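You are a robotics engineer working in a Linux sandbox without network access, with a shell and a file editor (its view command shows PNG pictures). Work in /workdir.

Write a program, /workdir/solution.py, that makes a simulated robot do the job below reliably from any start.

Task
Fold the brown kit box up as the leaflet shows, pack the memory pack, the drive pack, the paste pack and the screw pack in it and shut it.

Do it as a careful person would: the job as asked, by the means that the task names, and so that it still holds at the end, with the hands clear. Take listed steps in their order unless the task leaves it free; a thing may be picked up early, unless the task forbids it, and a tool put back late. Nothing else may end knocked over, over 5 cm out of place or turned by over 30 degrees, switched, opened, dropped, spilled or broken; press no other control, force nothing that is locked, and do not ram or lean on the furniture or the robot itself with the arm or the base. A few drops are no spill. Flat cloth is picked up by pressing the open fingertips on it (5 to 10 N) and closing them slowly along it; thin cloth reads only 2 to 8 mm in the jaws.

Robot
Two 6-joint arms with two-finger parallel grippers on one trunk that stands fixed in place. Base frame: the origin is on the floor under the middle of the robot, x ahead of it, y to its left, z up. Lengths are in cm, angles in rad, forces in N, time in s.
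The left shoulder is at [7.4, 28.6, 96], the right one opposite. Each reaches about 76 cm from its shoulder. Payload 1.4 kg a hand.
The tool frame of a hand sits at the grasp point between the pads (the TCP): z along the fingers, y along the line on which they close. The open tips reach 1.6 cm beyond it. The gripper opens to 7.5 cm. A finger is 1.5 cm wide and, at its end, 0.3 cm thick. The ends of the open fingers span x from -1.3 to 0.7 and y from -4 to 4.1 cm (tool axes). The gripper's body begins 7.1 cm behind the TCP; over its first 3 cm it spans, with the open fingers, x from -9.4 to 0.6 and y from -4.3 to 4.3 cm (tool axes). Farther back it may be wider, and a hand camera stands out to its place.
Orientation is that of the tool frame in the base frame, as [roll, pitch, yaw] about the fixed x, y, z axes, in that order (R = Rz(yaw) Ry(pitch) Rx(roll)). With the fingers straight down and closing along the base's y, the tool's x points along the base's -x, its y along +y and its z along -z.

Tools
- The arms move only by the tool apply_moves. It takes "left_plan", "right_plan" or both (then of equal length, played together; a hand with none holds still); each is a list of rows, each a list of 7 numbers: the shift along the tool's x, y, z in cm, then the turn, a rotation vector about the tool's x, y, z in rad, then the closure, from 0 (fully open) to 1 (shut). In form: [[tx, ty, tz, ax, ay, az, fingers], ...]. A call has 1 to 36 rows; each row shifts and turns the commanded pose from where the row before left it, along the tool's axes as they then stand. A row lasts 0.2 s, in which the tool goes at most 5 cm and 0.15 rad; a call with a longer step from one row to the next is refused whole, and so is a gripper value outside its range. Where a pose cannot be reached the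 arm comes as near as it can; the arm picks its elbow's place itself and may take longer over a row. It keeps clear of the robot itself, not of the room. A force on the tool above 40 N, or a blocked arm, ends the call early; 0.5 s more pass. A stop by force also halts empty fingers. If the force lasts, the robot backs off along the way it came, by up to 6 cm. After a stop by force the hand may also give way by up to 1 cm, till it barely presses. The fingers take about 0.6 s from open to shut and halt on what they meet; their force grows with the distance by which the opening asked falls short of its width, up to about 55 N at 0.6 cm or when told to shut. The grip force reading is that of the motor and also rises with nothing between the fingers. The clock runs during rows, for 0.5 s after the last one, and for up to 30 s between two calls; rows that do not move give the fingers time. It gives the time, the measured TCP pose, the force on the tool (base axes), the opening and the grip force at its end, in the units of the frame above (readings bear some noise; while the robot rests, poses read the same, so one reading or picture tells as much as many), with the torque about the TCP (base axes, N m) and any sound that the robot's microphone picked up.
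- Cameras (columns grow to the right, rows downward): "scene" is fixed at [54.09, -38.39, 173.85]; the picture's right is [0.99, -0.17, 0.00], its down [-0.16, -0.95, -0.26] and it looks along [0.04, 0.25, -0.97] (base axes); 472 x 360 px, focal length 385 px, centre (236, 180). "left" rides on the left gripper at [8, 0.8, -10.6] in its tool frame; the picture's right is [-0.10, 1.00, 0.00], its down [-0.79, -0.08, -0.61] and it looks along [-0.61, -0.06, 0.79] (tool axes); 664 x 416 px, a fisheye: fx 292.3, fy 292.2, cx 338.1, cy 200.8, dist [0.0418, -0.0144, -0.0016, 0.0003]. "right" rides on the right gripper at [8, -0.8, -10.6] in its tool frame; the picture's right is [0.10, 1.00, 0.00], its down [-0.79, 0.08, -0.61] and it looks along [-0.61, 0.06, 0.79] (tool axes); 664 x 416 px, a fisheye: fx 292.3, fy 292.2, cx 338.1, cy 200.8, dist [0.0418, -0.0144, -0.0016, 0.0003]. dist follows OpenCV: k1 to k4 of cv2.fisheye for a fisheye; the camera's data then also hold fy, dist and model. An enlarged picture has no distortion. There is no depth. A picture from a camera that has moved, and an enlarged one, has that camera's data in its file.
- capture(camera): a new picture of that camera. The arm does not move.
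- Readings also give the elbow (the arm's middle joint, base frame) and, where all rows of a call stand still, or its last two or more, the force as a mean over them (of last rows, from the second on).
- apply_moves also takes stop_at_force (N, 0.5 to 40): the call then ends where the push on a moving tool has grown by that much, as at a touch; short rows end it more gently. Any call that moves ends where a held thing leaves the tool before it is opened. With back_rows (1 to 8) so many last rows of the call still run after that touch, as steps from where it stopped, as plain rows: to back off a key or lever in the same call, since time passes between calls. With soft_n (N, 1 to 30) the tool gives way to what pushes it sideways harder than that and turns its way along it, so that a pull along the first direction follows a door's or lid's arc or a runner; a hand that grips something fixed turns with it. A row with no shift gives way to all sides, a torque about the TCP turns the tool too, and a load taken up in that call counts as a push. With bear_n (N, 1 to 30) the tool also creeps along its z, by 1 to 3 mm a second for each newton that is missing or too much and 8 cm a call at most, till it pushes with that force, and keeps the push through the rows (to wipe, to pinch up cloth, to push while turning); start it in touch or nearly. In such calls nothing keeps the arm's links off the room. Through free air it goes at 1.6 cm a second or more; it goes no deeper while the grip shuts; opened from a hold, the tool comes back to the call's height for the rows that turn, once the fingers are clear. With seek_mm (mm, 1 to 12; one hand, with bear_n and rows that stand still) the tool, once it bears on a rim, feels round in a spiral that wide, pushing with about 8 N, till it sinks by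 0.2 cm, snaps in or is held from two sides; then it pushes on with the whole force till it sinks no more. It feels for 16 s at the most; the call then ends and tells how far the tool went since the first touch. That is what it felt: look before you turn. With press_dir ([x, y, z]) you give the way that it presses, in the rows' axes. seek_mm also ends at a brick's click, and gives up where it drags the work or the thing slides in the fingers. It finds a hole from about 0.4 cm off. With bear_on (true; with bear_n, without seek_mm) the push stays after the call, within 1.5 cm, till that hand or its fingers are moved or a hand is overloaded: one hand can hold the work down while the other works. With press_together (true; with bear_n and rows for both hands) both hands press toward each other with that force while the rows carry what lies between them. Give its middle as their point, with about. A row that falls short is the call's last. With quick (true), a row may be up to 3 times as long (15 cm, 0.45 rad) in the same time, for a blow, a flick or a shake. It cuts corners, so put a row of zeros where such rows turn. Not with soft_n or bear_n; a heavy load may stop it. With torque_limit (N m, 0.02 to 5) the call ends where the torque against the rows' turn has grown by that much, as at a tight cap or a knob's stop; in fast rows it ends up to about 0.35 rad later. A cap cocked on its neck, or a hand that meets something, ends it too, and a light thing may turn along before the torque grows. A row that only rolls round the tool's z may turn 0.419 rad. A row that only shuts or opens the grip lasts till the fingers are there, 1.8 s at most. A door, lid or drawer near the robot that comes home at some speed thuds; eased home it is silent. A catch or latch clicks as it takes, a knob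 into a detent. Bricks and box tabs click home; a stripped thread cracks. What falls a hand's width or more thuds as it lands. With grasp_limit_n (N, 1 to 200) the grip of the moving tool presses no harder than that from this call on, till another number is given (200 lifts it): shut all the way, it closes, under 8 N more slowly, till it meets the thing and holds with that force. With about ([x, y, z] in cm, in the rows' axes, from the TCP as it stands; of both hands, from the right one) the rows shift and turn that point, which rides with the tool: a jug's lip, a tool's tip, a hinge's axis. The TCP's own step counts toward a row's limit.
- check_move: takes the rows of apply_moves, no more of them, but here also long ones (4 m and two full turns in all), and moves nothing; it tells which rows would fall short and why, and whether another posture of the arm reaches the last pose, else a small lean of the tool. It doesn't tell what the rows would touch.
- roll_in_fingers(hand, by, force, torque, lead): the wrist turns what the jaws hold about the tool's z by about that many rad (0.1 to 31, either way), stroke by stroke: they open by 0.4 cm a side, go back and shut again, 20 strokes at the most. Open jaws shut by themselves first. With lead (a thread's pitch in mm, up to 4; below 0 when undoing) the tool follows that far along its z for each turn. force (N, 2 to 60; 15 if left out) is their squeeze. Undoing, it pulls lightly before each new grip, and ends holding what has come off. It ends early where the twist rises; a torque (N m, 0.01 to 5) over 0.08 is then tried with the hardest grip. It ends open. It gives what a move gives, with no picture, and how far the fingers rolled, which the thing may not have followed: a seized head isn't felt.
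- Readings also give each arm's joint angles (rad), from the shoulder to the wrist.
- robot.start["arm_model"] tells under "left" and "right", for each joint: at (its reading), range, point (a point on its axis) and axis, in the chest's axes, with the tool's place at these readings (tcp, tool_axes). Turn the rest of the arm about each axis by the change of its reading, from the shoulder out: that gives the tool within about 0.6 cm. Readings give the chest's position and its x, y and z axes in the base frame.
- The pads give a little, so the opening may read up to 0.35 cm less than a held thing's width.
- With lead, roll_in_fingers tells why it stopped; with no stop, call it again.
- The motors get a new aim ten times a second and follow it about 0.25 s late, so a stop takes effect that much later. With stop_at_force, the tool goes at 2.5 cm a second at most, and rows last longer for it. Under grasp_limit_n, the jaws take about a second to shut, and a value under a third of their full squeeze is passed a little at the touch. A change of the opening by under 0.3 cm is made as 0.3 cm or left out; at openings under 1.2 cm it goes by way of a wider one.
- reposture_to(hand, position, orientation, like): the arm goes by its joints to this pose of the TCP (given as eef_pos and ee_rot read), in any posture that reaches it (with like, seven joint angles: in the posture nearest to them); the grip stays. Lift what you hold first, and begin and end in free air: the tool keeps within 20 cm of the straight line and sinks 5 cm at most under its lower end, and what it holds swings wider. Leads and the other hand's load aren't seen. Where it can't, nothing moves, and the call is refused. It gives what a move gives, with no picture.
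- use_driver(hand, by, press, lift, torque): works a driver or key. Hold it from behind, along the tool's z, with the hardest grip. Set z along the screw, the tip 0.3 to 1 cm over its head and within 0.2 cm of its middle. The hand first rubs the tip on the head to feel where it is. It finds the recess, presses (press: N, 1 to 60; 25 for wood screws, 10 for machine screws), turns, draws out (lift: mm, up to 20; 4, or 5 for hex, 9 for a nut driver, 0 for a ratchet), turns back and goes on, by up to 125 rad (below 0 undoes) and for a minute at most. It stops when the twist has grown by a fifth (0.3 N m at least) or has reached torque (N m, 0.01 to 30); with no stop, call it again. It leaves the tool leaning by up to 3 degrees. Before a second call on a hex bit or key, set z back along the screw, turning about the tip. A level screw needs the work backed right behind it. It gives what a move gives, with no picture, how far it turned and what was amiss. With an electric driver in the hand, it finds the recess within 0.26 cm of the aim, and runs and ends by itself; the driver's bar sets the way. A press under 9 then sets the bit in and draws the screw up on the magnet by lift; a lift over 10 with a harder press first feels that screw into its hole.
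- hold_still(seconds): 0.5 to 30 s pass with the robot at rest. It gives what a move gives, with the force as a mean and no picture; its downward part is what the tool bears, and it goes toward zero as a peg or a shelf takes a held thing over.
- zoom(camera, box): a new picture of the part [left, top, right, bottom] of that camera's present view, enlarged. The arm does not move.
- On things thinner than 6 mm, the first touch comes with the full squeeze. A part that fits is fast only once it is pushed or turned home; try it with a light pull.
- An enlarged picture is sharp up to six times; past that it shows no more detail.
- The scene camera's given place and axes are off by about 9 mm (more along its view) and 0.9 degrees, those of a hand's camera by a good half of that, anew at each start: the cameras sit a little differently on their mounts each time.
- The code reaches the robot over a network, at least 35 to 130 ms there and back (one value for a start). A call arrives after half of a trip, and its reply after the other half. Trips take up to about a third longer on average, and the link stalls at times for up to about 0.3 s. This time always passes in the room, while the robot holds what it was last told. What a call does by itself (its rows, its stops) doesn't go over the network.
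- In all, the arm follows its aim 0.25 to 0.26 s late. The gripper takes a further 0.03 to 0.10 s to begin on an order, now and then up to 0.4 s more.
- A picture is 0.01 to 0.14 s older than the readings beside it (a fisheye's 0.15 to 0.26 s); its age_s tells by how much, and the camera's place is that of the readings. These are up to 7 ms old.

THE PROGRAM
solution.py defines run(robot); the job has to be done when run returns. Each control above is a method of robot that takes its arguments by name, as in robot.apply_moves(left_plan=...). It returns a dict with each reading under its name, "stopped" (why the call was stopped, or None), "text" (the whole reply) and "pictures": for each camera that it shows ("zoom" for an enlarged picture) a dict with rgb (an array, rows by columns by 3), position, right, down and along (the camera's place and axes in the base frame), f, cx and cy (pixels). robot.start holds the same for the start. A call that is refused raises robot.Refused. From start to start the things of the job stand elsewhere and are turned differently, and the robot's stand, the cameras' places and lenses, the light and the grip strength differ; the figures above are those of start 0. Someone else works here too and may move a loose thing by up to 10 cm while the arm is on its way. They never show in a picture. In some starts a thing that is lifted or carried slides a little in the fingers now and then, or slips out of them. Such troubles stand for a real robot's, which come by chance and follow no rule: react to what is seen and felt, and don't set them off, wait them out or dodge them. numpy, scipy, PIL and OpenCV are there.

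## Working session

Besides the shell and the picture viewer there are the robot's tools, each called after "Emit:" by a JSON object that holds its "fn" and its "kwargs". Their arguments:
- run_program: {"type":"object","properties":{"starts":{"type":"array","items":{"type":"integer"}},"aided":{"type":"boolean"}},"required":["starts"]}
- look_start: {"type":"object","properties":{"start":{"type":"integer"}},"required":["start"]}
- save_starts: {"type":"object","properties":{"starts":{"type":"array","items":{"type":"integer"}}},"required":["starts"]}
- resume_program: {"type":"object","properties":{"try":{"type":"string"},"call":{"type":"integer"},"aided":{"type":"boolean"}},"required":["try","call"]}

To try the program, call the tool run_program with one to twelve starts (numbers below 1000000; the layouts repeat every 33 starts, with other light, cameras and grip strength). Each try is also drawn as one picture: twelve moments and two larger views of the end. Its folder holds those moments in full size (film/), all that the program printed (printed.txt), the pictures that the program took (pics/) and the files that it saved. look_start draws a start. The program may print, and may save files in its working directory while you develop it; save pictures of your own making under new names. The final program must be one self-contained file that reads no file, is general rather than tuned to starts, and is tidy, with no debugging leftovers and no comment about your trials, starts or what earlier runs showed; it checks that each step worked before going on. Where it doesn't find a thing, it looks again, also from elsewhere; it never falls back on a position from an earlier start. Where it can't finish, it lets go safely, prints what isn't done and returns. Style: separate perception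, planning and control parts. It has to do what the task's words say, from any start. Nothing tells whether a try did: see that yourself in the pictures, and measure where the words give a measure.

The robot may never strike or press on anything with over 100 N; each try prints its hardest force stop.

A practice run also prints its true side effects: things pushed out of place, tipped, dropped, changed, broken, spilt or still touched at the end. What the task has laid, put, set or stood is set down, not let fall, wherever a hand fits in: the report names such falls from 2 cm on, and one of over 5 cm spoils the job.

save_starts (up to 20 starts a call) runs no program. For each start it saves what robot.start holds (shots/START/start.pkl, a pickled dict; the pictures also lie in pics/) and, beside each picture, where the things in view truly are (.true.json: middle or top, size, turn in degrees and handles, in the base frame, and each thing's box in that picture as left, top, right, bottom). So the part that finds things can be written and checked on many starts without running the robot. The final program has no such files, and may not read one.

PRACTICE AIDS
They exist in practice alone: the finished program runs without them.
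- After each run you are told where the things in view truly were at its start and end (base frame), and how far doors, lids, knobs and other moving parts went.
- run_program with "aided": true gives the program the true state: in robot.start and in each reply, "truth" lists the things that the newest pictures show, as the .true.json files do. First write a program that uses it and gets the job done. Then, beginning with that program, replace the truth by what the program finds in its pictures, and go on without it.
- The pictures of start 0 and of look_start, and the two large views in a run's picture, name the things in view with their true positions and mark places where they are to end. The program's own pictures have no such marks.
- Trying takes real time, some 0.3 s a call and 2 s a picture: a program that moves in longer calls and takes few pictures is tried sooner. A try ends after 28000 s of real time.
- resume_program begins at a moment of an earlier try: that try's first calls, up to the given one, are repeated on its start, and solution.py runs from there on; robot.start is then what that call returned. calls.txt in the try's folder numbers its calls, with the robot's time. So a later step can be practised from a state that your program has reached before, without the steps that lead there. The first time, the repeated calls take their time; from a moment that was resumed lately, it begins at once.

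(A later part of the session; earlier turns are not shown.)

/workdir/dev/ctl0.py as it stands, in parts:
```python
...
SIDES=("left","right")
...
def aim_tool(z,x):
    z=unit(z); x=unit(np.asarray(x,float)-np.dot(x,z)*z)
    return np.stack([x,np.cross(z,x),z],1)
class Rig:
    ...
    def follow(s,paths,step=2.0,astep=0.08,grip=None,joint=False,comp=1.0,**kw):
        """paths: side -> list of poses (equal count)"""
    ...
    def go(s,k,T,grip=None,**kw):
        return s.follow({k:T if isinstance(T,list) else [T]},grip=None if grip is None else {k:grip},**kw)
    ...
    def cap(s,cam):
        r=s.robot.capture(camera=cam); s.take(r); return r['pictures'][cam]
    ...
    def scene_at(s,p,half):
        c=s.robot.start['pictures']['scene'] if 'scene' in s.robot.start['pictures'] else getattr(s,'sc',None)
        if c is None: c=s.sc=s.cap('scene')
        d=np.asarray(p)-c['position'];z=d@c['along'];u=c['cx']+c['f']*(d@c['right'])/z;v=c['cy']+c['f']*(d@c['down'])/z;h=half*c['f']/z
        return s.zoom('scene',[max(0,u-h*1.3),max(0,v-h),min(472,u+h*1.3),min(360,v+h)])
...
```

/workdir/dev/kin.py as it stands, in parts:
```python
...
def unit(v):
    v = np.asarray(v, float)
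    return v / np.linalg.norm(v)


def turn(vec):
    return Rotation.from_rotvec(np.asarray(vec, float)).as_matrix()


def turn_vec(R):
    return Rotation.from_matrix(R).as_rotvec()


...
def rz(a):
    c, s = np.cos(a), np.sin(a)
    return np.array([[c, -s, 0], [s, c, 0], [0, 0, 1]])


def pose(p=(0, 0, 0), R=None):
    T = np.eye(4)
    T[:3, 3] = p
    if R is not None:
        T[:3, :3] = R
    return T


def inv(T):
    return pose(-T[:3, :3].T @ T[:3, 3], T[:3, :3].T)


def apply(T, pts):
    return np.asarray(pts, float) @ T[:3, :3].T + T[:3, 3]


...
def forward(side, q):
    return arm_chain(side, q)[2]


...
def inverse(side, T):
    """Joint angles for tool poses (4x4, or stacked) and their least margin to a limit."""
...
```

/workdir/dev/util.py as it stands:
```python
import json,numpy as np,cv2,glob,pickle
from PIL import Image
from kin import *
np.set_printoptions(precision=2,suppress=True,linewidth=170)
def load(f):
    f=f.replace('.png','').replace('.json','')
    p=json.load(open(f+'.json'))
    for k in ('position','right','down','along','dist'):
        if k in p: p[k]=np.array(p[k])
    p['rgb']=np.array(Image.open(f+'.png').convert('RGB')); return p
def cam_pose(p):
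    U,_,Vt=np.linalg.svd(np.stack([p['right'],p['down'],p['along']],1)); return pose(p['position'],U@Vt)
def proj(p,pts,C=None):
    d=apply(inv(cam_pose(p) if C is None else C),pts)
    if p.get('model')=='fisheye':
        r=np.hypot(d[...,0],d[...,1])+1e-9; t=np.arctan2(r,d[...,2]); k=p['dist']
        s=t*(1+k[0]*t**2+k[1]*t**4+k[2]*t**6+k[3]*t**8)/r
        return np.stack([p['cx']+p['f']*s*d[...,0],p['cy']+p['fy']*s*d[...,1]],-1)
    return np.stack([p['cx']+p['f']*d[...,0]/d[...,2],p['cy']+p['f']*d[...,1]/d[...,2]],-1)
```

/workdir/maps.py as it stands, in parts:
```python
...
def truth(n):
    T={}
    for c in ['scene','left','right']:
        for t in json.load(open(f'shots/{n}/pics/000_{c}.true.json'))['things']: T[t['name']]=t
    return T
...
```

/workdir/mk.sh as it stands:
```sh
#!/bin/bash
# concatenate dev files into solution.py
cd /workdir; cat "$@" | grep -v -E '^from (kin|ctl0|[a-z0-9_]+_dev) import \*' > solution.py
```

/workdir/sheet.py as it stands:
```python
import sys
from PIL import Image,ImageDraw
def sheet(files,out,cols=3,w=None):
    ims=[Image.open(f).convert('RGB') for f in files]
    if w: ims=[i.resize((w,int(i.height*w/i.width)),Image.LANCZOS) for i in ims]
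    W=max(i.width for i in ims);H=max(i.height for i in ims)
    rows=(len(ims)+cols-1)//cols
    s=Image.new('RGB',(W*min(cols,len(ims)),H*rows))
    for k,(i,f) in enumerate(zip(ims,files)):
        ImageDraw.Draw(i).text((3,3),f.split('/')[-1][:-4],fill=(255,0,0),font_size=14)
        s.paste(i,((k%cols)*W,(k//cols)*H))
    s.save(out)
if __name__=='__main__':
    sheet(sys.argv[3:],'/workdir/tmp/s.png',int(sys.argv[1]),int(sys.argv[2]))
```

View /workdir/tmp/s.png

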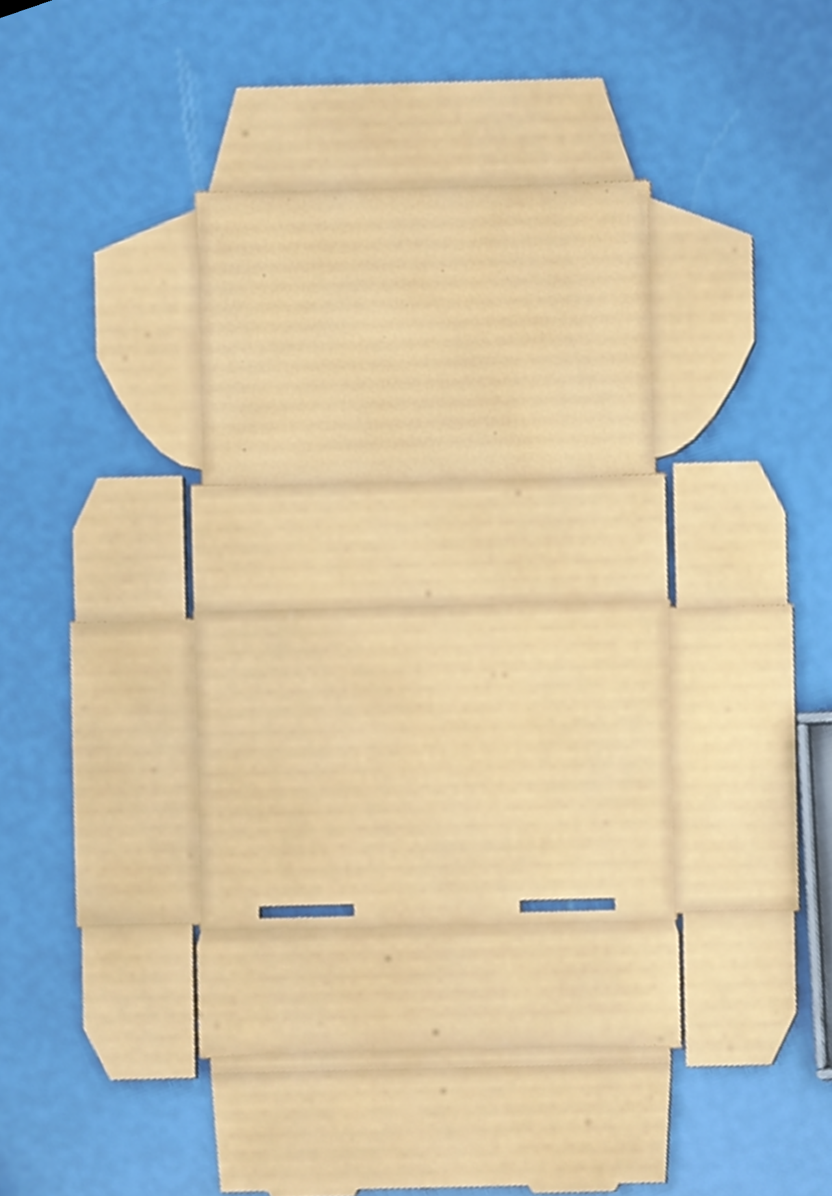

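```bash
cd /workdir; python3 - <<'E'
import sys;sys.path.insert(0,'dev')
from util import *
from scipy.spatial import cKDTree
from scipy.optimize import least_squares
im=np.load('tmp/rect.npy');S=40
f=im.astype(float); m=((f[...,0]-f[...,2])>-15).astype('u1')
m=cv2.morphologyEx(m,cv2.MORPH_OPEN,np.ones((3,3)))
cs,_=cv2.findContours(m,cv2.RETR_CCOMP,cv2.CHAIN_APPROX_NONE)
cs=sorted(cs,key=lambda c:-len(c))[:3]
P=np.vstack([c[:,0] for c in cs]).astype(float); P=np.c_[P[:,0]/S-16,28-P[:,1]/S]
def tf(x,P):
    Q=P-[x[0],-1.35]; Q=Q@rz(x[1])[:2,:2]
    Q=np.c_[Q[:,0],Q[:,1]+x[2]*Q[:,0]]
    return Q/(1+x[3]*Q[:,:1])
def res(x):
    Q=tf(x,P); return cKDTree(Q).query(Q*[-1,1])[0]
x=least_squares(res,[.72,.02,0,0],loss='soft_l1',f_scale=.05,x_scale=[1,.05,.05,.002]).x;print(x*100,np.mean(res(x)))
for c in cs:
    a=cv2.approxPolyDP(c,2.2,True)[:,0].astype(float)
    print([tuple(map(float,np.round(p,2))) for p in tf(x,np.c_[a[:,0]/S-16,28-a[:,1]/S])])
E
```

```text
[69.75  2.18 -0.19  0.01] 0.021819448200729973
[(6.97, 26.14), (-6.99, 26.14), (-7.28, 25.38), (-8.12, 22.42), (-8.25, 22.25), (-8.7, 22.13), (-8.76, 21.54), (-12.64, 19.93), (-12.65, 15.93), (-11.9, 14.41), (-11.01, 13.03), (-10.07, 12.08), (-9.36, 11.64), (-8.81, 11.5), (-8.72, 11.15), (-8.82, 10.97), (-9.07, 10.93), (-9.18, 10.71), (-9.15, 6.12), (-9.26, 5.88), (-9.38, 5.96), (-9.38, 10.76), (-9.49, 11.27), (-12.68, 11.27), (-12.78, 11.2), (-13.7, 9.34), (-13.69, 5.94), (-13.87, 5.74), (-13.92, -5.31), (-13.9, -5.86), (-13.71, -6.14), (-13.74, -9.79), (-12.95, -11.49), (-12.68, -11.87), (-9.55, -11.89), (-9.42, -11.74), (-9.4, -11.14), (-9.3, -11.1), (-8.91, -11.25), (-8.59, -16.19), (-8.46, -16.32), (-6.91, -16.3), (-6.66, -16.48), (-3.41, -16.56), (-3.16, -16.31), (3.2, -16.32), (3.54, -16.61), (6.51, -16.6), (6.87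, -16.3), (8.47, -16.29), (8.57, -16.14), (8.85, -11.28), (9.0, -11.15), (9.35, -11.11), (9.44, -11.79), (9.51, -11.86), (12.6, -11.88), (12.75, -11.79), (13.66, -10.01), (13.74, -8.84), (13.72, -6.17), (13.93, -5.92), (13.99, 0.57), (13.88, 2.12), (13.88, 5.69), (13.69, 5.97), (13.69, 9.29), (12.8, 11.08), (12.61, 11.29), (9.47, 11.27), (9.38, 9.79), (9.4, 5.95), (9.3, 5.9), (9.13, 6.28), (9.13, 10.87), (8.76, 11.11), (8.85, 11.51), (9.45, 11.67), (10.28, 12.22), (10.97, 12.95), (11.8, 14.2), (12.63, 15.88), (12.65, 19.85), (12.5, 20.03), (8.84, 21.52), (8.78, 22.07), (8.66, 22.2), (8.28, 22.24), (8.16, 22.36), (7.09, 25.97)]
[(6.83, -5.53), (6.75, -5.78), (3.38, -5.8), (3.2, -5.63), (3.23, -5.45), (3.46, -5.36), (6.68, -5.36)]
[(-3.22, -5.53), (-3.3, -5.78), (-3.63, -5.82), (-6.71, -5.77), (-6.8, -5.67), (-6.8, -5.47), (-6.57, -5.38), (-3.37, -5.37)]
```

```bash
cd /workdir; cat > dev/e2.py <<'E'
def run(robot):
    g=Rig(robot)
    b=g.truth['brown kit box']; B=pose(b['centre'],rz(np.radians(b['yaw'])))
    down=aim_tool([0,0,-1],[-1,0,0])
    park={'left':pose([25,50,95],down),'right':pose([28,-45,95],down)}
    g.follow({k:[park[k]] for k in SIDES},joint=True)
    rng=np.random.default_rng(int(b['centre'][0]*10)); log=[]
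    for k in SIDES:
        n=0
        while n<26:
            z=unit([rng.normal()*.5,rng.normal()*.5,-1])
            p=apply(B,[rng.uniform(-12,12),rng.uniform(-12,10),rng.uniform(7,16)])
            a=rng.uniform(-3.14,3.14); T=pose(p,aim_tool(z,[np.cos(a),np.sin(a),0]))
            cam=apply(T,[8,0,-10.6]); look=T[:3,:3]@[-.61,0,.79]
            if inverse(k,T)[1]<0.12 or cam[2]<86 or cam[0]<22 or p[0]>52 or unit(B[:3,3]-cam)@look<0.8 or inverse(k,T)[0][1]<0.1: continue
            up=g.goal[k].copy(); n+=1
            q0=inverse(k,g.goal[k])[0];q1=inverse(k,T)[0]
            if min(forward(k,q0+(q1-q0)*s)[2,3] for s in np.linspace(0,1,10))<80.5: n-=1; continue
            gr=float(n%2)*0.97
            r=g.go(k,T,joint=True,grip=gr,step=3,astep=.1)
            if r['stopped']: return
            g.robot.hold_still(seconds=0.5)
            c=g.cap(k); nc=robot._n
            g.scene_at(apply(T,[-2,0,-6]),11)
            log.append(dict(side=k,n=nc,ns=robot._n,T=g.T[k].tolist(),aim=g.aim[k].tolist(),goal=T.tolist(),w=r[k+'_grip_width'],f=r[k+'_ft_force']))
        g.go(k,park[k],joint=True)
    g.scene_at(B[:3,3]+B[:3,1]*5,24)
    json.dump(dict(log=log,B=B.tolist()),open('log.json','w'))
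E
./mk.sh dev/kin.py dev/ctl0.py dev/e2.py
```

```text
(no output)
```

Emit:
{"fn": "run_program", "kwargs": {"starts": [0,9,20], "aided": true}}

```text
start 0: the program ran to its end; ended at 348 s after 219 calls; force stops 0; side effects: none; picture: runs/007_start0/film.png
truly, at the start (base frame, cm): brown kit box middle [39.6, 8.0, 74.1], turned -42.0 degrees; memory pack middle [65.2, -14.8, 75.2], turned 29.0 degrees; brown kit box inside top [39.7, 8.1, 74.3], turned -42.0 degrees; drive pack middle [61.8, -8.6, 75.2], turned 29.0 degrees; paste pack middle [68.7, -20.9, 75.3], turned 29.0 degrees; screw pack middle [71.9, -26.7, 75.3], turned 29.0 degrees; brown kit box left front ear middle [25.2, 9.1, 74.1], turned to -0.0 degrees (shut 90.0, open 0.0); brown kit box front wall middle [33.9, 1.5, 74.1], turned to -0.0 degrees (shut 90.0, open 0.0); brown kit box wall top middle [32.1, -0.5, 74.1], turned to -0.0 degrees (shut 90.0, open 0.0); brown kit box inner wall middle [30.3, -2.5, 74.1], turned to -0.0 degrees (shut 90.0, open 0.0); brown kit box left side middle [30.9, 15.6, 74.1], turned to 0.0 degrees (shut 90.0, open 0.0); brown kit box left back ear middle [36.6, 22.0, 74.1], turned to 0.0 degrees (shut 90.0, open 0.0); brown kit box right front ear middle [42.5, -6.2, 74.1], turned to -0.0 degrees (shut 90.0, open 0.0); brown kit box back wall middle [45.3, 14.4, 74.1], turned to -0.0 degrees (shut 90.0, open 0.0); brown kit box right side middle [48.3, 0.3, 74.1], turned to 0.0 degrees (shut 90.0, open 0.0); brown kit box left lid wing middle [43.0, 27.6, 74.1], turned to 0.0 degrees (shut 90.0, open 0.0)
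truly, at the end (base frame, cm): brown kit box middle [39.6, 8.0, 74.1], turned -42.0 degrees; memory pack middle [65.2, -14.8, 75.2], turned 29.0 degrees; brown kit box inside top [39.7, 8.1, 74.3], turned -42.0 degrees; drive pack middle [61.8, -8.6, 75.2], turned 29.0 degrees; paste pack middle [68.7, -20.9, 75.3], turned 29.0 degrees; screw pack middle [71.9, -26.7, 75.3], turned 29.0 degrees; brown kit box left lid wing middle [43.0, 27.6, 74.1], turned to 0.0 degrees (shut 90.0, open 0.0); brown kit box left back ear middle [36.6, 22.0, 74.1], turned to 0.0 degrees (shut 90.0, open 0.0); brown kit box left side middle [30.9, 15.6, 74.1], turned to 0.0 degrees (shut 90.0, open 0.0); brown kit box lid flap middle [55.7, 26.1, 74.1], turned to 0.0 degrees (shut 90.0, open 0.0); brown kit box lid middle [50.6, 20.4, 74.1], turned to -0.0 degrees (shut 90.0, open 0.0)
truly, parts that move: brown kit box left front ear turns from 90 (shut) to 0 (open) degrees: -0 at the start, -0 to -0 on the way, -0 at the end; brown kit box front wall turns from 90 (shut) to 0 (open) degrees: -0 at the start, -0 to -0 on the way, -0 at the end; brown kit box wall top turns from 90 (shut) to 0 (open) degrees: -0 at the start, -0 to -0 on the way, -0 at the end; brown kit box inner wall turns from 90 (shut) to 0 (open) degrees: -0 at the start, -0 to -0 on the way, -0 at the end; brown kit box left side turns from 90 (shut) to 0 (open) degrees: 0 at the start, 0 to 0 on the way, 0 at the end; brown kit box left back ear turns from 90 (shut) to 0 (open) degrees: 0 at the start, 0 to 0 on the way, 0 at the end; brown kit box right front ear turns from 90 (shut) to 0 (open) degrees: -0 at the start, -0 to -0 on the way, -0 at the end; brown kit box back wall turns from 90 (shut) to 0 (open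) degrees: -0 at the start, -0 to -0 on the way, -0 at the end

start 9: the program ran to its end; ended at 346 s after 220 calls; force stops 0; side effects: none; picture: runs/007_start9/film.png
truly, at the start (base frame, cm): brown kit box middle [45.8, 12.2, 74.1], turned -29.0 degrees; memory pack middle [63.8, -6.5, 75.2], turned -46.0 degrees; brown kit box inside top [45.9, 12.3, 74.3], turned -29.0 degrees; drive pack middle [68.8, -1.6, 75.2], turned -46.0 degrees; paste pack middle [58.7, -11.3, 75.3], turned -46.0 degrees; screw pack middle [53.8, -15.9, 75.3], turned -46.0 degrees; brown kit box left front ear middle [31.5, 10.2, 74.1], turned to -0.0 degrees (shut 90.0, open 0.0); brown kit box left side middle [35.8, 17.8, 74.1], turned to 0.0 degrees (shut 90.0, open 0.0); brown kit box front wall middle [41.7, 4.7, 74.1], turned to -0.0 degrees (shut 90.0, open 0.0); brown kit box wall top middle [40.3, 2.3, 74.1], turned to -0.0 degrees (shut 90.0, open 0.0); brown kit box inner wall middle [39.0, -0.1, 74.1], turned to -0.0 degrees (shut 90.0, open 0.0); brown kit box left back ear middle [39.9, 25.2, 74.1], turned to 0.0 degrees (shut 90.0, open 0.0); brown kit box back wall middle [50.0, 19.7, 74.1], turned to -0.0 degrees (shut 90.0, open 0.0); brown kit box right front ear middle [51.7, -1.1, 74.1], turned to -0.0 degrees (shut 90.0, open 0.0); brown kit box left lid wing middle [45.0, 32.0, 74.1], turned to 0.0 degrees (shut 90.0, open 0.0); brown kit box right side middle [55.9, 6.5, 74.1], turned to 0.0 degrees (shut 90.0, open 0.0)
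truly, at the end (base frame, cm): brown kit box middle [45.8, 12.2, 74.1], turned -29.0 degrees; memory pack middle [63.8, -6.5, 75.2], turned -46.0 degrees; brown kit box inside top [45.9, 12.3, 74.3], turned -29.0 degrees; drive pack middle [68.8, -1.6, 75.2], turned -46.0 degrees; paste pack middle [58.7, -11.3, 75.3], turned -46.0 degrees; screw pack middle [53.8, -15.9, 75.3], turned -46.0 degrees; brown kit box left lid wing middle [45.0, 32.0, 74.1], turned to 0.0 degrees (shut 90.0, open 0.0); brown kit box left back ear middle [39.9, 25.2, 74.1], turned to 0.0 degrees (shut 90.0, open 0.0); brown kit box left side middle [35.8, 17.8, 74.1], turned to 0.0 degrees (shut 90.0, open 0.0); brown kit box lid flap middle [57.7, 33.3, 74.1], turned to 0.0 degrees (shut 90.0, open 0.0); brown kit box lid middle [54.0, 26.7, 74.1], turned to -0.0 degrees (shut 90.0, open 0.0); brown kit box back wall middle [50.0, 19.7, 74.1], turned to -0.0 degrees (shut 90.0, open 0.0)
truly, parts that move: brown kit box left front ear turns from 90 (shut) to 0 (open) degrees: -0 at the start, -0 to -0 on the way, -0 at the end; brown kit box left side turns from 90 (shut) to 0 (open) degrees: 0 at the start, 0 to 0 on the way, 0 at the end; brown kit box front wall turns from 90 (shut) to 0 (open) degrees: -0 at the start, -0 to -0 on the way, -0 at the end; brown kit box wall top turns from 90 (shut) to 0 (open) degrees: -0 at the start, -0 to -0 on the way, -0 at the end; brown kit box inner wall turns from 90 (shut) to 0 (open) degrees: -0 at the start, -0 to -0 on the way, -0 at the end; brown kit box left back ear turns from 90 (shut) to 0 (open) degrees: 0 at the start, 0 to 0 on the way, 0 at the end; brown kit box back wall turns from 90 (shut) to 0 (open) degrees: -0 at the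 start, -0 to -0 on the way, -0 at the end; brown kit box right front ear turns from 90 (shut) to 0 (open) degrees: -0 at the start, -0 to -0 on the way, -0 at the end

start 20: the program ran to its end; ended at 337 s after 219 calls; force stops 0; side effects: none; picture: runs/007_start20/film.png
truly, at the start (base frame, cm): brown kit box middle [39.0, 14.3, 74.1], turned -50.0 degrees; memory pack middle [58.3, -4.3, 75.2], turned -43.0 degrees; brown kit box inside top [39.2, 14.4, 74.3], turned -50.0 degrees; drive pack middle [63.1, 0.8, 75.2], turned -43.0 degrees; paste pack middle [53.5, -9.4, 75.3], turned -43.0 degrees; screw pack middle [48.9, -14.3, 75.3], turned -43.0 degrees; brown kit box left side middle [31.5, 23.1, 74.1], turned to 0.0 degrees (shut 90.0, open 0.0); brown kit box front wall middle [32.5, 8.8, 74.1], turned to -0.0 degrees (shut 90.0, open 0.0); brown kit box back wall middle [45.6, 19.9, 74.1], turned to -0.0 degrees (shut 90.0, open 0.0); brown kit box left front ear middle [24.9, 17.5, 74.1], turned to -0.0 degrees (shut 90.0, open 0.0); brown kit box left back ear middle [38.0, 28.6, 74.1], turned to 0.0 degrees (shut 90.0, open 0.0); brown kit box wall top middle [30.4, 7.0, 74.1], turned to -0.0 degrees (shut 90.0, open 0.0); brown kit box inner wall middle [28.4, 5.2, 74.1], turned to -0.0 degrees (shut 90.0, open 0.0); brown kit box right side middle [46.5, 5.5, 74.1], turned to 0.0 degrees (shut 90.0, open 0.0); brown kit box lid middle [51.7, 25.1, 74.1], turned to -0.0 degrees (shut 90.0, open 0.0); brown kit box right front ear middle [39.9, -0.1, 74.1], turned to -0.0 degrees (shut 90.0, open 0.0)
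truly, at the end (base frame, cm): brown kit box middle [39.0, 14.3, 74.1], turned -50.0 degrees; memory pack middle [58.3, -4.3, 75.2], turned -43.0 degrees; brown kit box inside top [39.2, 14.4, 74.3], turned -50.0 degrees; drive pack middle [63.1, 0.8, 75.2], turned -43.0 degrees; paste pack middle [53.5, -9.4, 75.3], turned -43.0 degrees; screw pack middle [48.9, -14.3, 75.3], turned -43.0 degrees; brown kit box left back ear middle [38.0, 28.6, 74.1], turned to 0.0 degrees (shut 90.0, open 0.0); brown kit box left lid wing middle [45.1, 33.3, 74.1], turned to 0.0 degrees (shut 90.0, open 0.0); brown kit box left side middle [31.5, 23.1, 74.1], turned to 0.0 degrees (shut 90.0, open 0.0); brown kit box left front ear middle [24.9, 17.5, 74.1], turned to -0.0 degrees (shut 90.0, open 0.0); brown kit box back wall middle [45.6, 19.9, 74.1], turned to -0.0 degrees (shut 90.0, open 0.0); brown kit box lid middle [51.7, 25.1, 74.1], turned to -0.0 degrees (shut 90.0, open 0.0); brown kit box lid flap middle [57.5, 30.1, 74.1], turned to 0.0 degrees (shut 90.0, open 0.0)
truly, parts that move: brown kit box left side turns from 90 (shut) to 0 (open) degrees: 0 at the start, 0 to 0 on the way, 0 at the end; brown kit box front wall turns from 90 (shut) to 0 (open) degrees: -0 at the start, -0 to -0 on the way, -0 at the end; brown kit box back wall turns from 90 (shut) to 0 (open) degrees: -0 at the start, -0 to -0 on the way, -0 at the end; brown kit box left front ear turns from 90 (shut) to 0 (open) degrees: -0 at the start, -0 to -0 on the way, -0 at the end; brown kit box left back ear turns from 90 (shut) to 0 (open) degrees: 0 at the start, 0 to 0 on the way, 0 at the end; brown kit box wall top turns from 90 (shut) to 0 (open) degrees: -0 at the start, -0 to -0 on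 the way, -0 at the end; brown kit box inner wall turns from 90 (shut) to 0 (open) degrees: -0 at the start, -0 to -0 on the way, -0 at the end; brown kit box right side turns from 90 (shut) to 0 (open) degrees: 0 at the start, 0 to 0 on the way, 0 at the end
```

```bash
cd /workdir; ls runs; ls runs/007*/pics | head -12; cat runs/00[789]*/printed.txt | cut -c1-300
```

```text
003_start18
004_start25
005_start25
006_start25
007_start0
007_start20
007_start9
runs/007_start0/pics:
000_left.json
000_left.png
000_right.json
000_right.png
000_scene.json
000_scene.png
006_left.json
006_left.png
007_zoom.json
007_zoom.png
010_left.json
```

```bash
cd /workdir; python3 sheet.py 3 664 runs/007_start0/pics/0{06,10,14}_left.png $(ls runs/007_start9/pics/*_right.png | tail -3)
```

```text
Traceback (most recent call last):
  File "/workdir/sheet.py", line 14, in <module>
    sheet(sys.argv[3:],'/workdir/tmp/s.png',int(sys.argv[1]),int(sys.argv[2]))
    ~~~~~^^^^^^^^^^^^^^^^^^^^^^^^^^^^^^^^^^^^^^^^^^^^^^^^^^^^^^^^^^^^^^^^^^^^^
  File "/workdir/sheet.py", line 4, in sheet
    ims=[Image.open(f).convert('RGB') for f in files]
         ~~~~~~~~~~^^^
FileNotFoundError: [Errno 2] No such file or directory: 'runs/007_start0/pics/014_left.png'
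```

View /workdir/tmp/s.png

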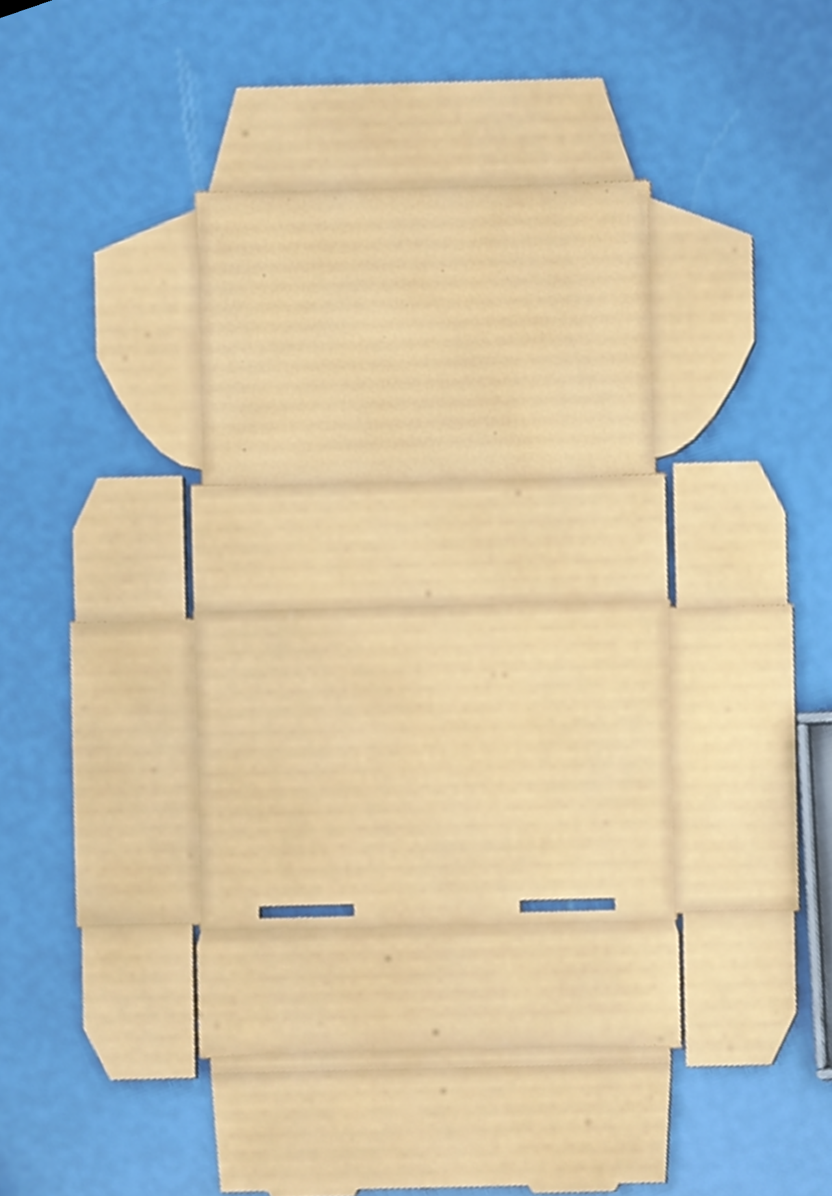

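```bash
cd /workdir; python3 sheet.py 3 664 $(ls runs/007_start0/pics/*_left.png | tail -3) $(ls runs/007_start9/pics/*_right.png | tail -3) && python3 -c "
import json;L=json.load(open('runs/007_start0/log.json'))['log'];print([(l['n'],l['ns']) for l in L[:4]])"; ls runs/007_start0/pics/*.png | head -12
```

```text
[(5, 6), (9, 10), (13, 14), (17, 18)]
runs/007_start0/pics/000_left.png
runs/007_start0/pics/000_right.png
runs/007_start0/pics/000_scene.png
runs/007_start0/pics/006_left.png
runs/007_start0/pics/007_zoom.png
runs/007_start0/pics/010_left.png
runs/007_start0/pics/011_zoom.png
runs/007_start0/pics/015_left.png
runs/007_start0/pics/016_zoom.png
runs/007_start0/pics/019_left.png
runs/007_start0/pics/020_zoom.png
runs/007_start0/pics/024_left.png
```

View /workdir/tmp/s.png

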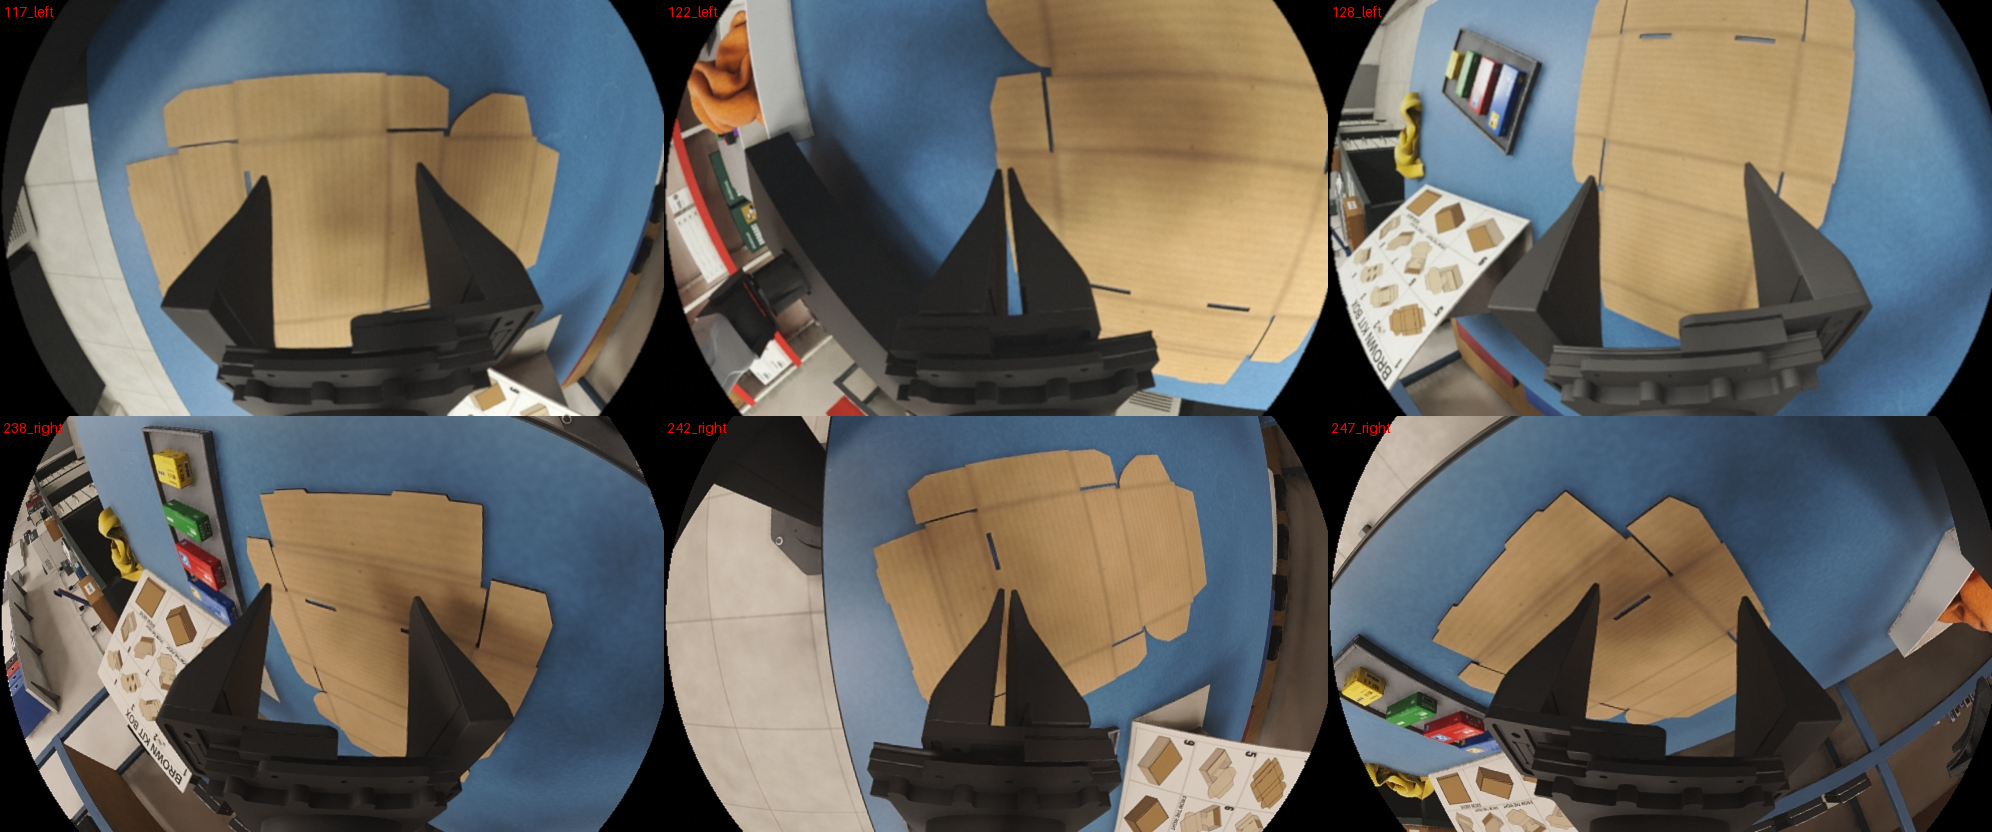

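```bash
cd /workdir; cat > dev/box0.py <<'E'
from kin import *
import cv2
TABLE=74.0
CARD=0.28
def _m(poly,s): return [(s*u,v) for u,v in poly][::int(s)]
def _sym(half): return half+[(-u,v) for u,v in half[::-1]]
PANELS={'base':(None,None,None,_sym([(9.15,-6.16),(9.15,6.16)])),
 'front':('base',(0,-6.16),(-1,0),_sym([(9.3,-11.1),(9.3,-6.7),(9.15,-6.16)])),
 'top':('front',(0,-10.96),(-1,0),_sym([(8.87,-11.64),(8.87,-10.96)])),
 'inner':('top',(0,-11.64),(-1,0),_sym([(3.2,-16.31),(3.45,-16.6),(6.6,-16.6),(6.85,-16.31),(8.57,-16.31),(8.85,-11.64)])),
 'back':('base',(0,6.16),(1,0),_sym([(9.15,6.16),(9.15,10.95)])),
 'lid':('back',(0,10.95),(1,0),_sym([(8.76,10.95),(8.76,22.24)])),
 'flap':('lid',(0,22.24),(1,0),_sym([(8.18,22.24),(7.0,26.14)]))}
for s,n in ((-1,'L'),(1,'R')):
    PANELS['side'+n]=('base',(s*9.15,0),(0,-s),_m([(9.15,-5.85),(13.93,-5.85),(13.93,5.85),(9.15,5.85)],s))
    PANELS['ear'+n]=('side'+n,(0,-5.82),(-1,0),_m([(9.42,-11.88),(12.7,-11.88),(13.72,-9.85),(13.72,-5.82),(9.42,-5.82)],s))
    PANELS['heel'+n]=('side'+n,(0,5.82),(1,0),_m([(9.42,5.82),(13.7,5.82),(13.7,9.32),(12.7,11.28),(9.42,11.28)],s))
    PANELS['wing'+n]=('lid',(s*8.76,0),(0,-s),_m([(8.76,11.5),(9.4,11.65),(10.15,12.13),(11.0,13.0),(11.85,14.3),(12.65,15.9),(12.65,19.95),(8.76,21.54)],s))
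NAMES=list(PANELS); HINGES=NAMES[1:]
TRUE_NAME={'front':'front wall','top':'wall top','inner':'inner wall','back':'back wall','lid':'lid','flap':'lid flap','sideL':'left side','sideR':'right side','earL':'left front ear','earR':'right front ear','heelL':'left back ear','heelR':'right back ear','wingL':'left lid wing','wingR':'right lid wing'}
def frames(ang):
    """flat (u,v,w) -> box frame (origin on the table); angles in degrees"""
    F={'base':pose([0,0,CARD/2])}
    for n in HINGES:
        par,p,a,_=PANELS[n]; R=turn(np.radians(ang.get(n,0))*np.array([*a,0.])); p=np.array([*p,0.])
        F[n]=F[par]@pose(p-R@p,R)
    return F
def inside(poly,P):
    poly=np.asarray(poly); x,y=P[...,0,None],P[...,1,None]; a=poly;b=np.roll(poly,-1,0)
    with np.errstate(all='ignore'):
        c=((a[:,1]>y)!=(b[:,1]>y))&(x<(b[:,0]-a[:,0])*(y-a[:,1])/(b[:,1]-a[:,1])+a[:,0])
    return c.sum(-1)%2==1
def outline(step=0.4):
    out=[]
    for i,n in enumerate(NAMES):
        poly=np.array(PANELS[n][3])
        for a,b in zip(poly,np.roll(poly,-1,0)):
            L=np.linalg.norm(b-a); t=(b-a)/L; nn=np.array([t[1],-t[0]]); m=int(L/step)
            for s in (np.arange(m)+.5)/max(m,1):
                p=a+s*(b-a)
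                if not any(inside(PANELS[k][3],p+nn*d) for k in NAMES if k!=n for d in (0.1,.25,0.45)): out.append([i,*p,*nn])
    return np.array(out)
E
cat > dev/fit0.py <<'E'
from util import *
from box0 import *
from scipy.ndimage import map_coordinates
OUT=outline()
def chroma(rgb):
    f=cv2.GaussianBlur(rgb.astype('f4'),(0,0),.6)
    return (f[...,0]-f[...,2])/(f[...,0]+f[...,2]+25)
def fit_flat(p,C,off=0.0):
    """C: camera pose in box frame"""
    ch=chroma(p['rgb']); H,W=ch.shape
    P0=np.c_[OUT[:,1:3],np.zeros(len(OUT))]; N=np.c_[OUT[:,3:5],np.zeros(len(OUT))]; Tn=np.c_[-N[:,1],N[:,0],N[:,2]]
    C0=C.copy()
    for rng in (45,35,25,15,10,6,4,4,4):
        P=P0.copy(); P[:,2]=CARD
        facing=((C[:3,3]-P)*N).sum(1)>0
        x=proj(p,P,C); t=proj(p,P+.05*Tn,C)-x; n=np.c_[t[:,1],-t[:,0]]; n/=np.linalg.norm(n,axis=1)[:,None]
        n*=np.sign(((proj(p,P+.05*N,C)-x)*n).sum(1))[:,None]
        s=np.arange(-rng-3,rng+3.01,.5); X=x[:,None]+s[None,:,None]*n[:,None]
        prof=map_coordinates(ch,[X[...,1]-.5,X[...,0]-.5],order=1,cval=0)
        a,b=prof[:,:-12],prof[:,12:]; g=prof[:,4:-8]-prof[:,8:-4]
        sc=np.where((a>.1)&(b<-.08),g,0); j=sc.argmax(1); i=np.arange(len(j)); ok=sc[i,j]>.05
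        j=np.clip(j,1,g.shape[1]-2); den=g[i,j-1]-2*g[i,j]+g[i,j+1]
        d=s[6:-6][j]+.5*np.clip(.5*(g[i,j-1]-g[i,j+1])/np.minimum(den,-1e-6),-1,1)
        P[facing,2]=CARD*off
        tgt=(x*n).sum(1)+d
        for it in range(4):
            x=proj(p,P,C); r=(x*n).sum(1)-tgt
            J=np.stack([((proj(p,P,C@pose(e[:3],turn(e[3:])))-x)*n).sum(1)/1e-4 for e in np.eye(6)*1e-4],1)
            c=max(rng/5,.6); w=ok/(1+(r/c)**2)/c**2
            D=inv(C0)@C; e0=np.r_[D[:3,3],turn_vec(D[:3,:3])]; Wp=np.diag([1/1.5**2]*3+[1/.08**2]*3)*(10 if rng>10 else 1)
            A=J.T@(J*w[:,None])+Wp; dx=-np.linalg.solve(A,J.T@(w*r)+Wp@e0); C=C@pose(dx[:3],turn(dx[3:]))
    good=ok&(np.abs(r)<1.5)
    return C,dict(n=good.sum(),ok=ok.sum(),rms=np.sqrt(np.mean(r[good]**2)),cov=np.linalg.inv(A),r=r,good=good,facing=facing,x=x,P=P)
if __name__=='__main__':
  import sys
  for run in ('007_start0','007_start9','007_start20'):
    d=json.load(open(f'runs/{run}/log.json')); B=np.array(d['B']); B[2,3]=74
    fs=[f for f in sorted(glob.glob(f'runs/{run}/pics/*.png')) if '000_' not in f]
    out=[]
    for l,f,fs_ in zip(d['log'],fs[0::2],fs[1::2]):
        p=load(f); C0=inv(B)@cam_pose(p)
        C,info=fit_flat(p,C0,.5)
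        T=np.array(l['T']); M=inv(T)@cam_pose(p); Tt=B@C@inv(M)
        D=inv(T)@Tt
        if run=='007_start0' and len(out)%2==0: print(l['side'],info['n'],info['ok'],round(info['rms'],2),'base',Tt[:3,3]-T[:3,3],'tool',D[:3,3],np.degrees(turn_vec(D[:3,:3])),inverse(l['side'],Tt)[0]-inverse(l['side'],T)[0])
        out.append(dict(l,f_hand=f,f_scene=fs_,C=B@C,M=M,n=info['n'],ok=info['ok'],cov=info['cov'],rms=info['rms']))
    pickle.dump(out,open(f'tmp/{run}.pkl','wb'))
E
PYTHONPATH=dev python3 dev/fit0.py
```

```text
Traceback (most recent call last):
  File "/workdir/dev/fit0.py", line 1, in <module>
    from util import *
  File "/workdir/dev/util.py", line 1, in <module>
    import json,numpy as np,cv2,glob,pickle
ModuleNotFoundError: No module named 'cv2'
```

```bash
cd /workdir; sed -i 's/precision=2/precision=3/' dev/util.py; time python3 dev/fit0.py
```

```text
left 199 201 0.24 base [ 0.213  0.949 -0.649] tool [-0.514  1.011  0.286] [-3.185  2.518  0.431] [-0.028  0.054 -0.061  0.086 -0.008 -0.051]
left 251 252 0.28 base [0.411 0.769 0.325] tool [ 0.309  0.733 -0.482] [0.845 3.257 0.225] [-0.02   0.051 -0.071  0.084  0.009 -0.035]
left 182 182 0.27 base [-0.262  0.866 -0.375] tool [0.96  0.179 0.069] [2.07  2.906 0.074] [-0.013  0.04  -0.048  0.078 -0.002 -0.036]
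left 201 201 0.28 base [ 0.075  0.848 -0.727] tool [-0.482  0.401  0.927] [-3.632 -0.096  2.788] [-0.019  0.059 -0.073  0.075 -0.003 -0.044]
left 248 248 0.36 base [ 0.246  1.292 -1.064] tool [-0.361  1.521  0.648] [-3.486  2.453  1.159] [-0.028  0.048 -0.047  0.075 -0.009 -0.05 ]
left 185 185 0.3 base [ 0.39   1.033 -0.438] tool [-0.447  0.592  0.928] [-2.633  1.589  2.962] [-0.026  0.05  -0.057  0.054 -0.001 -0.049]
left 198 198 0.38 base [ 0.34   1.26  -1.346] tool [ 0.595 -1.21   1.302] [ 3.73  -1.309  2.466] [-0.035  0.034 -0.02   0.047 -0.023 -0.056]
left 181 182 0.28 base [ 0.87   1.789 -0.688] tool [ 0.727 -1.341  1.451] [ 3.435 -0.879  2.912] [-0.037  0.013  0.009  0.028  0.005 -0.06 ]
left 225 226 0.31 base [ 0.08   1.064 -0.822] tool [-0.941  0.833  0.483] [-4.249  0.273  0.743] [-0.018  0.055 -0.078  0.102  0.002 -0.047]
left 135 135 0.3 base [-0.052  0.996 -0.041] tool [ 0.822  0.469 -0.319] [ 1.095  2.412 -0.795] [-0.016  0.043 -0.065  0.084  0.004 -0.03 ]
left 210 210 0.27 base [ 0.269  1.3   -0.89 ] tool [-0.551  1.268  0.802] [-3.707  1.802  1.974] [-0.029  0.048 -0.049  0.07  -0.007 -0.052]
left 158 158 0.28 base [ 0.896  1.72  -0.819] tool [1.531 0.528 1.345] [1.009 2.683 4.052] [-0.041  0.018  0.014 -0.001 -0.016 -0.081]
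left 104 106 0.29 base [0.537 0.926 0.23 ] tool [ 1.032 -0.341  0.129] [ 3.664 -0.351  1.869] [-0.027  0.044 -0.064  0.08   0.014 -0.04 ]
right 204 206 0.27 base [-0.401 -1.035 -0.244] tool [-0.644 -0.832 -0.43 ] [ 0.875 -0.196  1.905] [-0.011 -0.022  0.04  -0.002 -0.007  0.024]
right 294 294 0.25 base [-0.204 -0.213  0.019] tool [-0.013  0.245 -0.164] [-1.222 -0.127  1.699] [-0.001  0.004 -0.02   0.038 -0.002  0.028]
right 268 269 0.27 base [-0.218 -0.3    0.08 ] tool [ 0.034  0.253 -0.28 ] [-1.248 -0.185  1.44 ] [-0.001 -0.008 -0.012  0.042 -0.001  0.026]
right 248 249 0.28 base [ 0.13  -0.509  0.14 ] tool [ 0.439  0.157 -0.28 ] [-1.088  0.115  2.245] [-0.013  0.003 -0.021  0.039 -0.005  0.025]
right 233 233 0.35 base [-0.354 -0.783  0.014] tool [ 0.237 -0.816 -0.13 ] [0.349 1.088 1.894] [-0.014 -0.023  0.039 -0.    -0.013  0.022]
right 104 104 0.28 base [-0.082 -0.513  0.214] tool [ 0.544 -0.136  0.032] [-0.873  0.585  2.408] [-0.013 -0.008 -0.001  0.018 -0.01   0.037]
right 206 206 0.29 base [-0.51  -0.558  0.299] tool [ 0.029 -0.727 -0.362] [0.733 0.73  2.136] [-0.008 -0.024  0.031  0.009 -0.01   0.028]
right 174 174 0.21 base [ 0.243 -0.664 -0.05 ] tool [ 0.598  0.268 -0.268] [-1.506  0.377  1.62 ] [-0.016 -0.012 -0.009  0.048 -0.01   0.018]
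right 211 211 0.27 base [ 0.112 -0.352  0.073] tool [ 0.351 -0.108  0.087] [-1.375  0.559  2.005] [-0.015  0.013 -0.03   0.035 -0.012  0.031]
right 201 201 0.24 base [-0.006 -0.802 -0.155] tool [ 0.424 -0.697  0.043] [-0.203  1.432  1.556] [-0.018 -0.005  0.011  0.014 -0.017  0.015]
right 201 201 0.29 base [ 0.353 -0.737 -0.125] tool [ 0.563 -0.425  0.431] [-0.86   1.522  1.177] [-0.019 -0.    -0.005  0.024 -0.018  0.019]
right 217 217 0.24 base [ 0.287 -0.763 -0.005] tool [ 0.79  -0.196  0.027] [-1.291  0.921  1.385] [-0.023 -0.008 -0.003  0.031 -0.019  0.014]
right 157 157 0.31 base [ 0.549 -1.158 -0.145] tool [-0.051 -1.03  -0.774] [-0.485  0.072  2.63 ] [-0.031 -0.004  0.023  0.008 -0.01   0.005]
real	0m10.252s
user	0m9.629s
sys	0m0.442s
```

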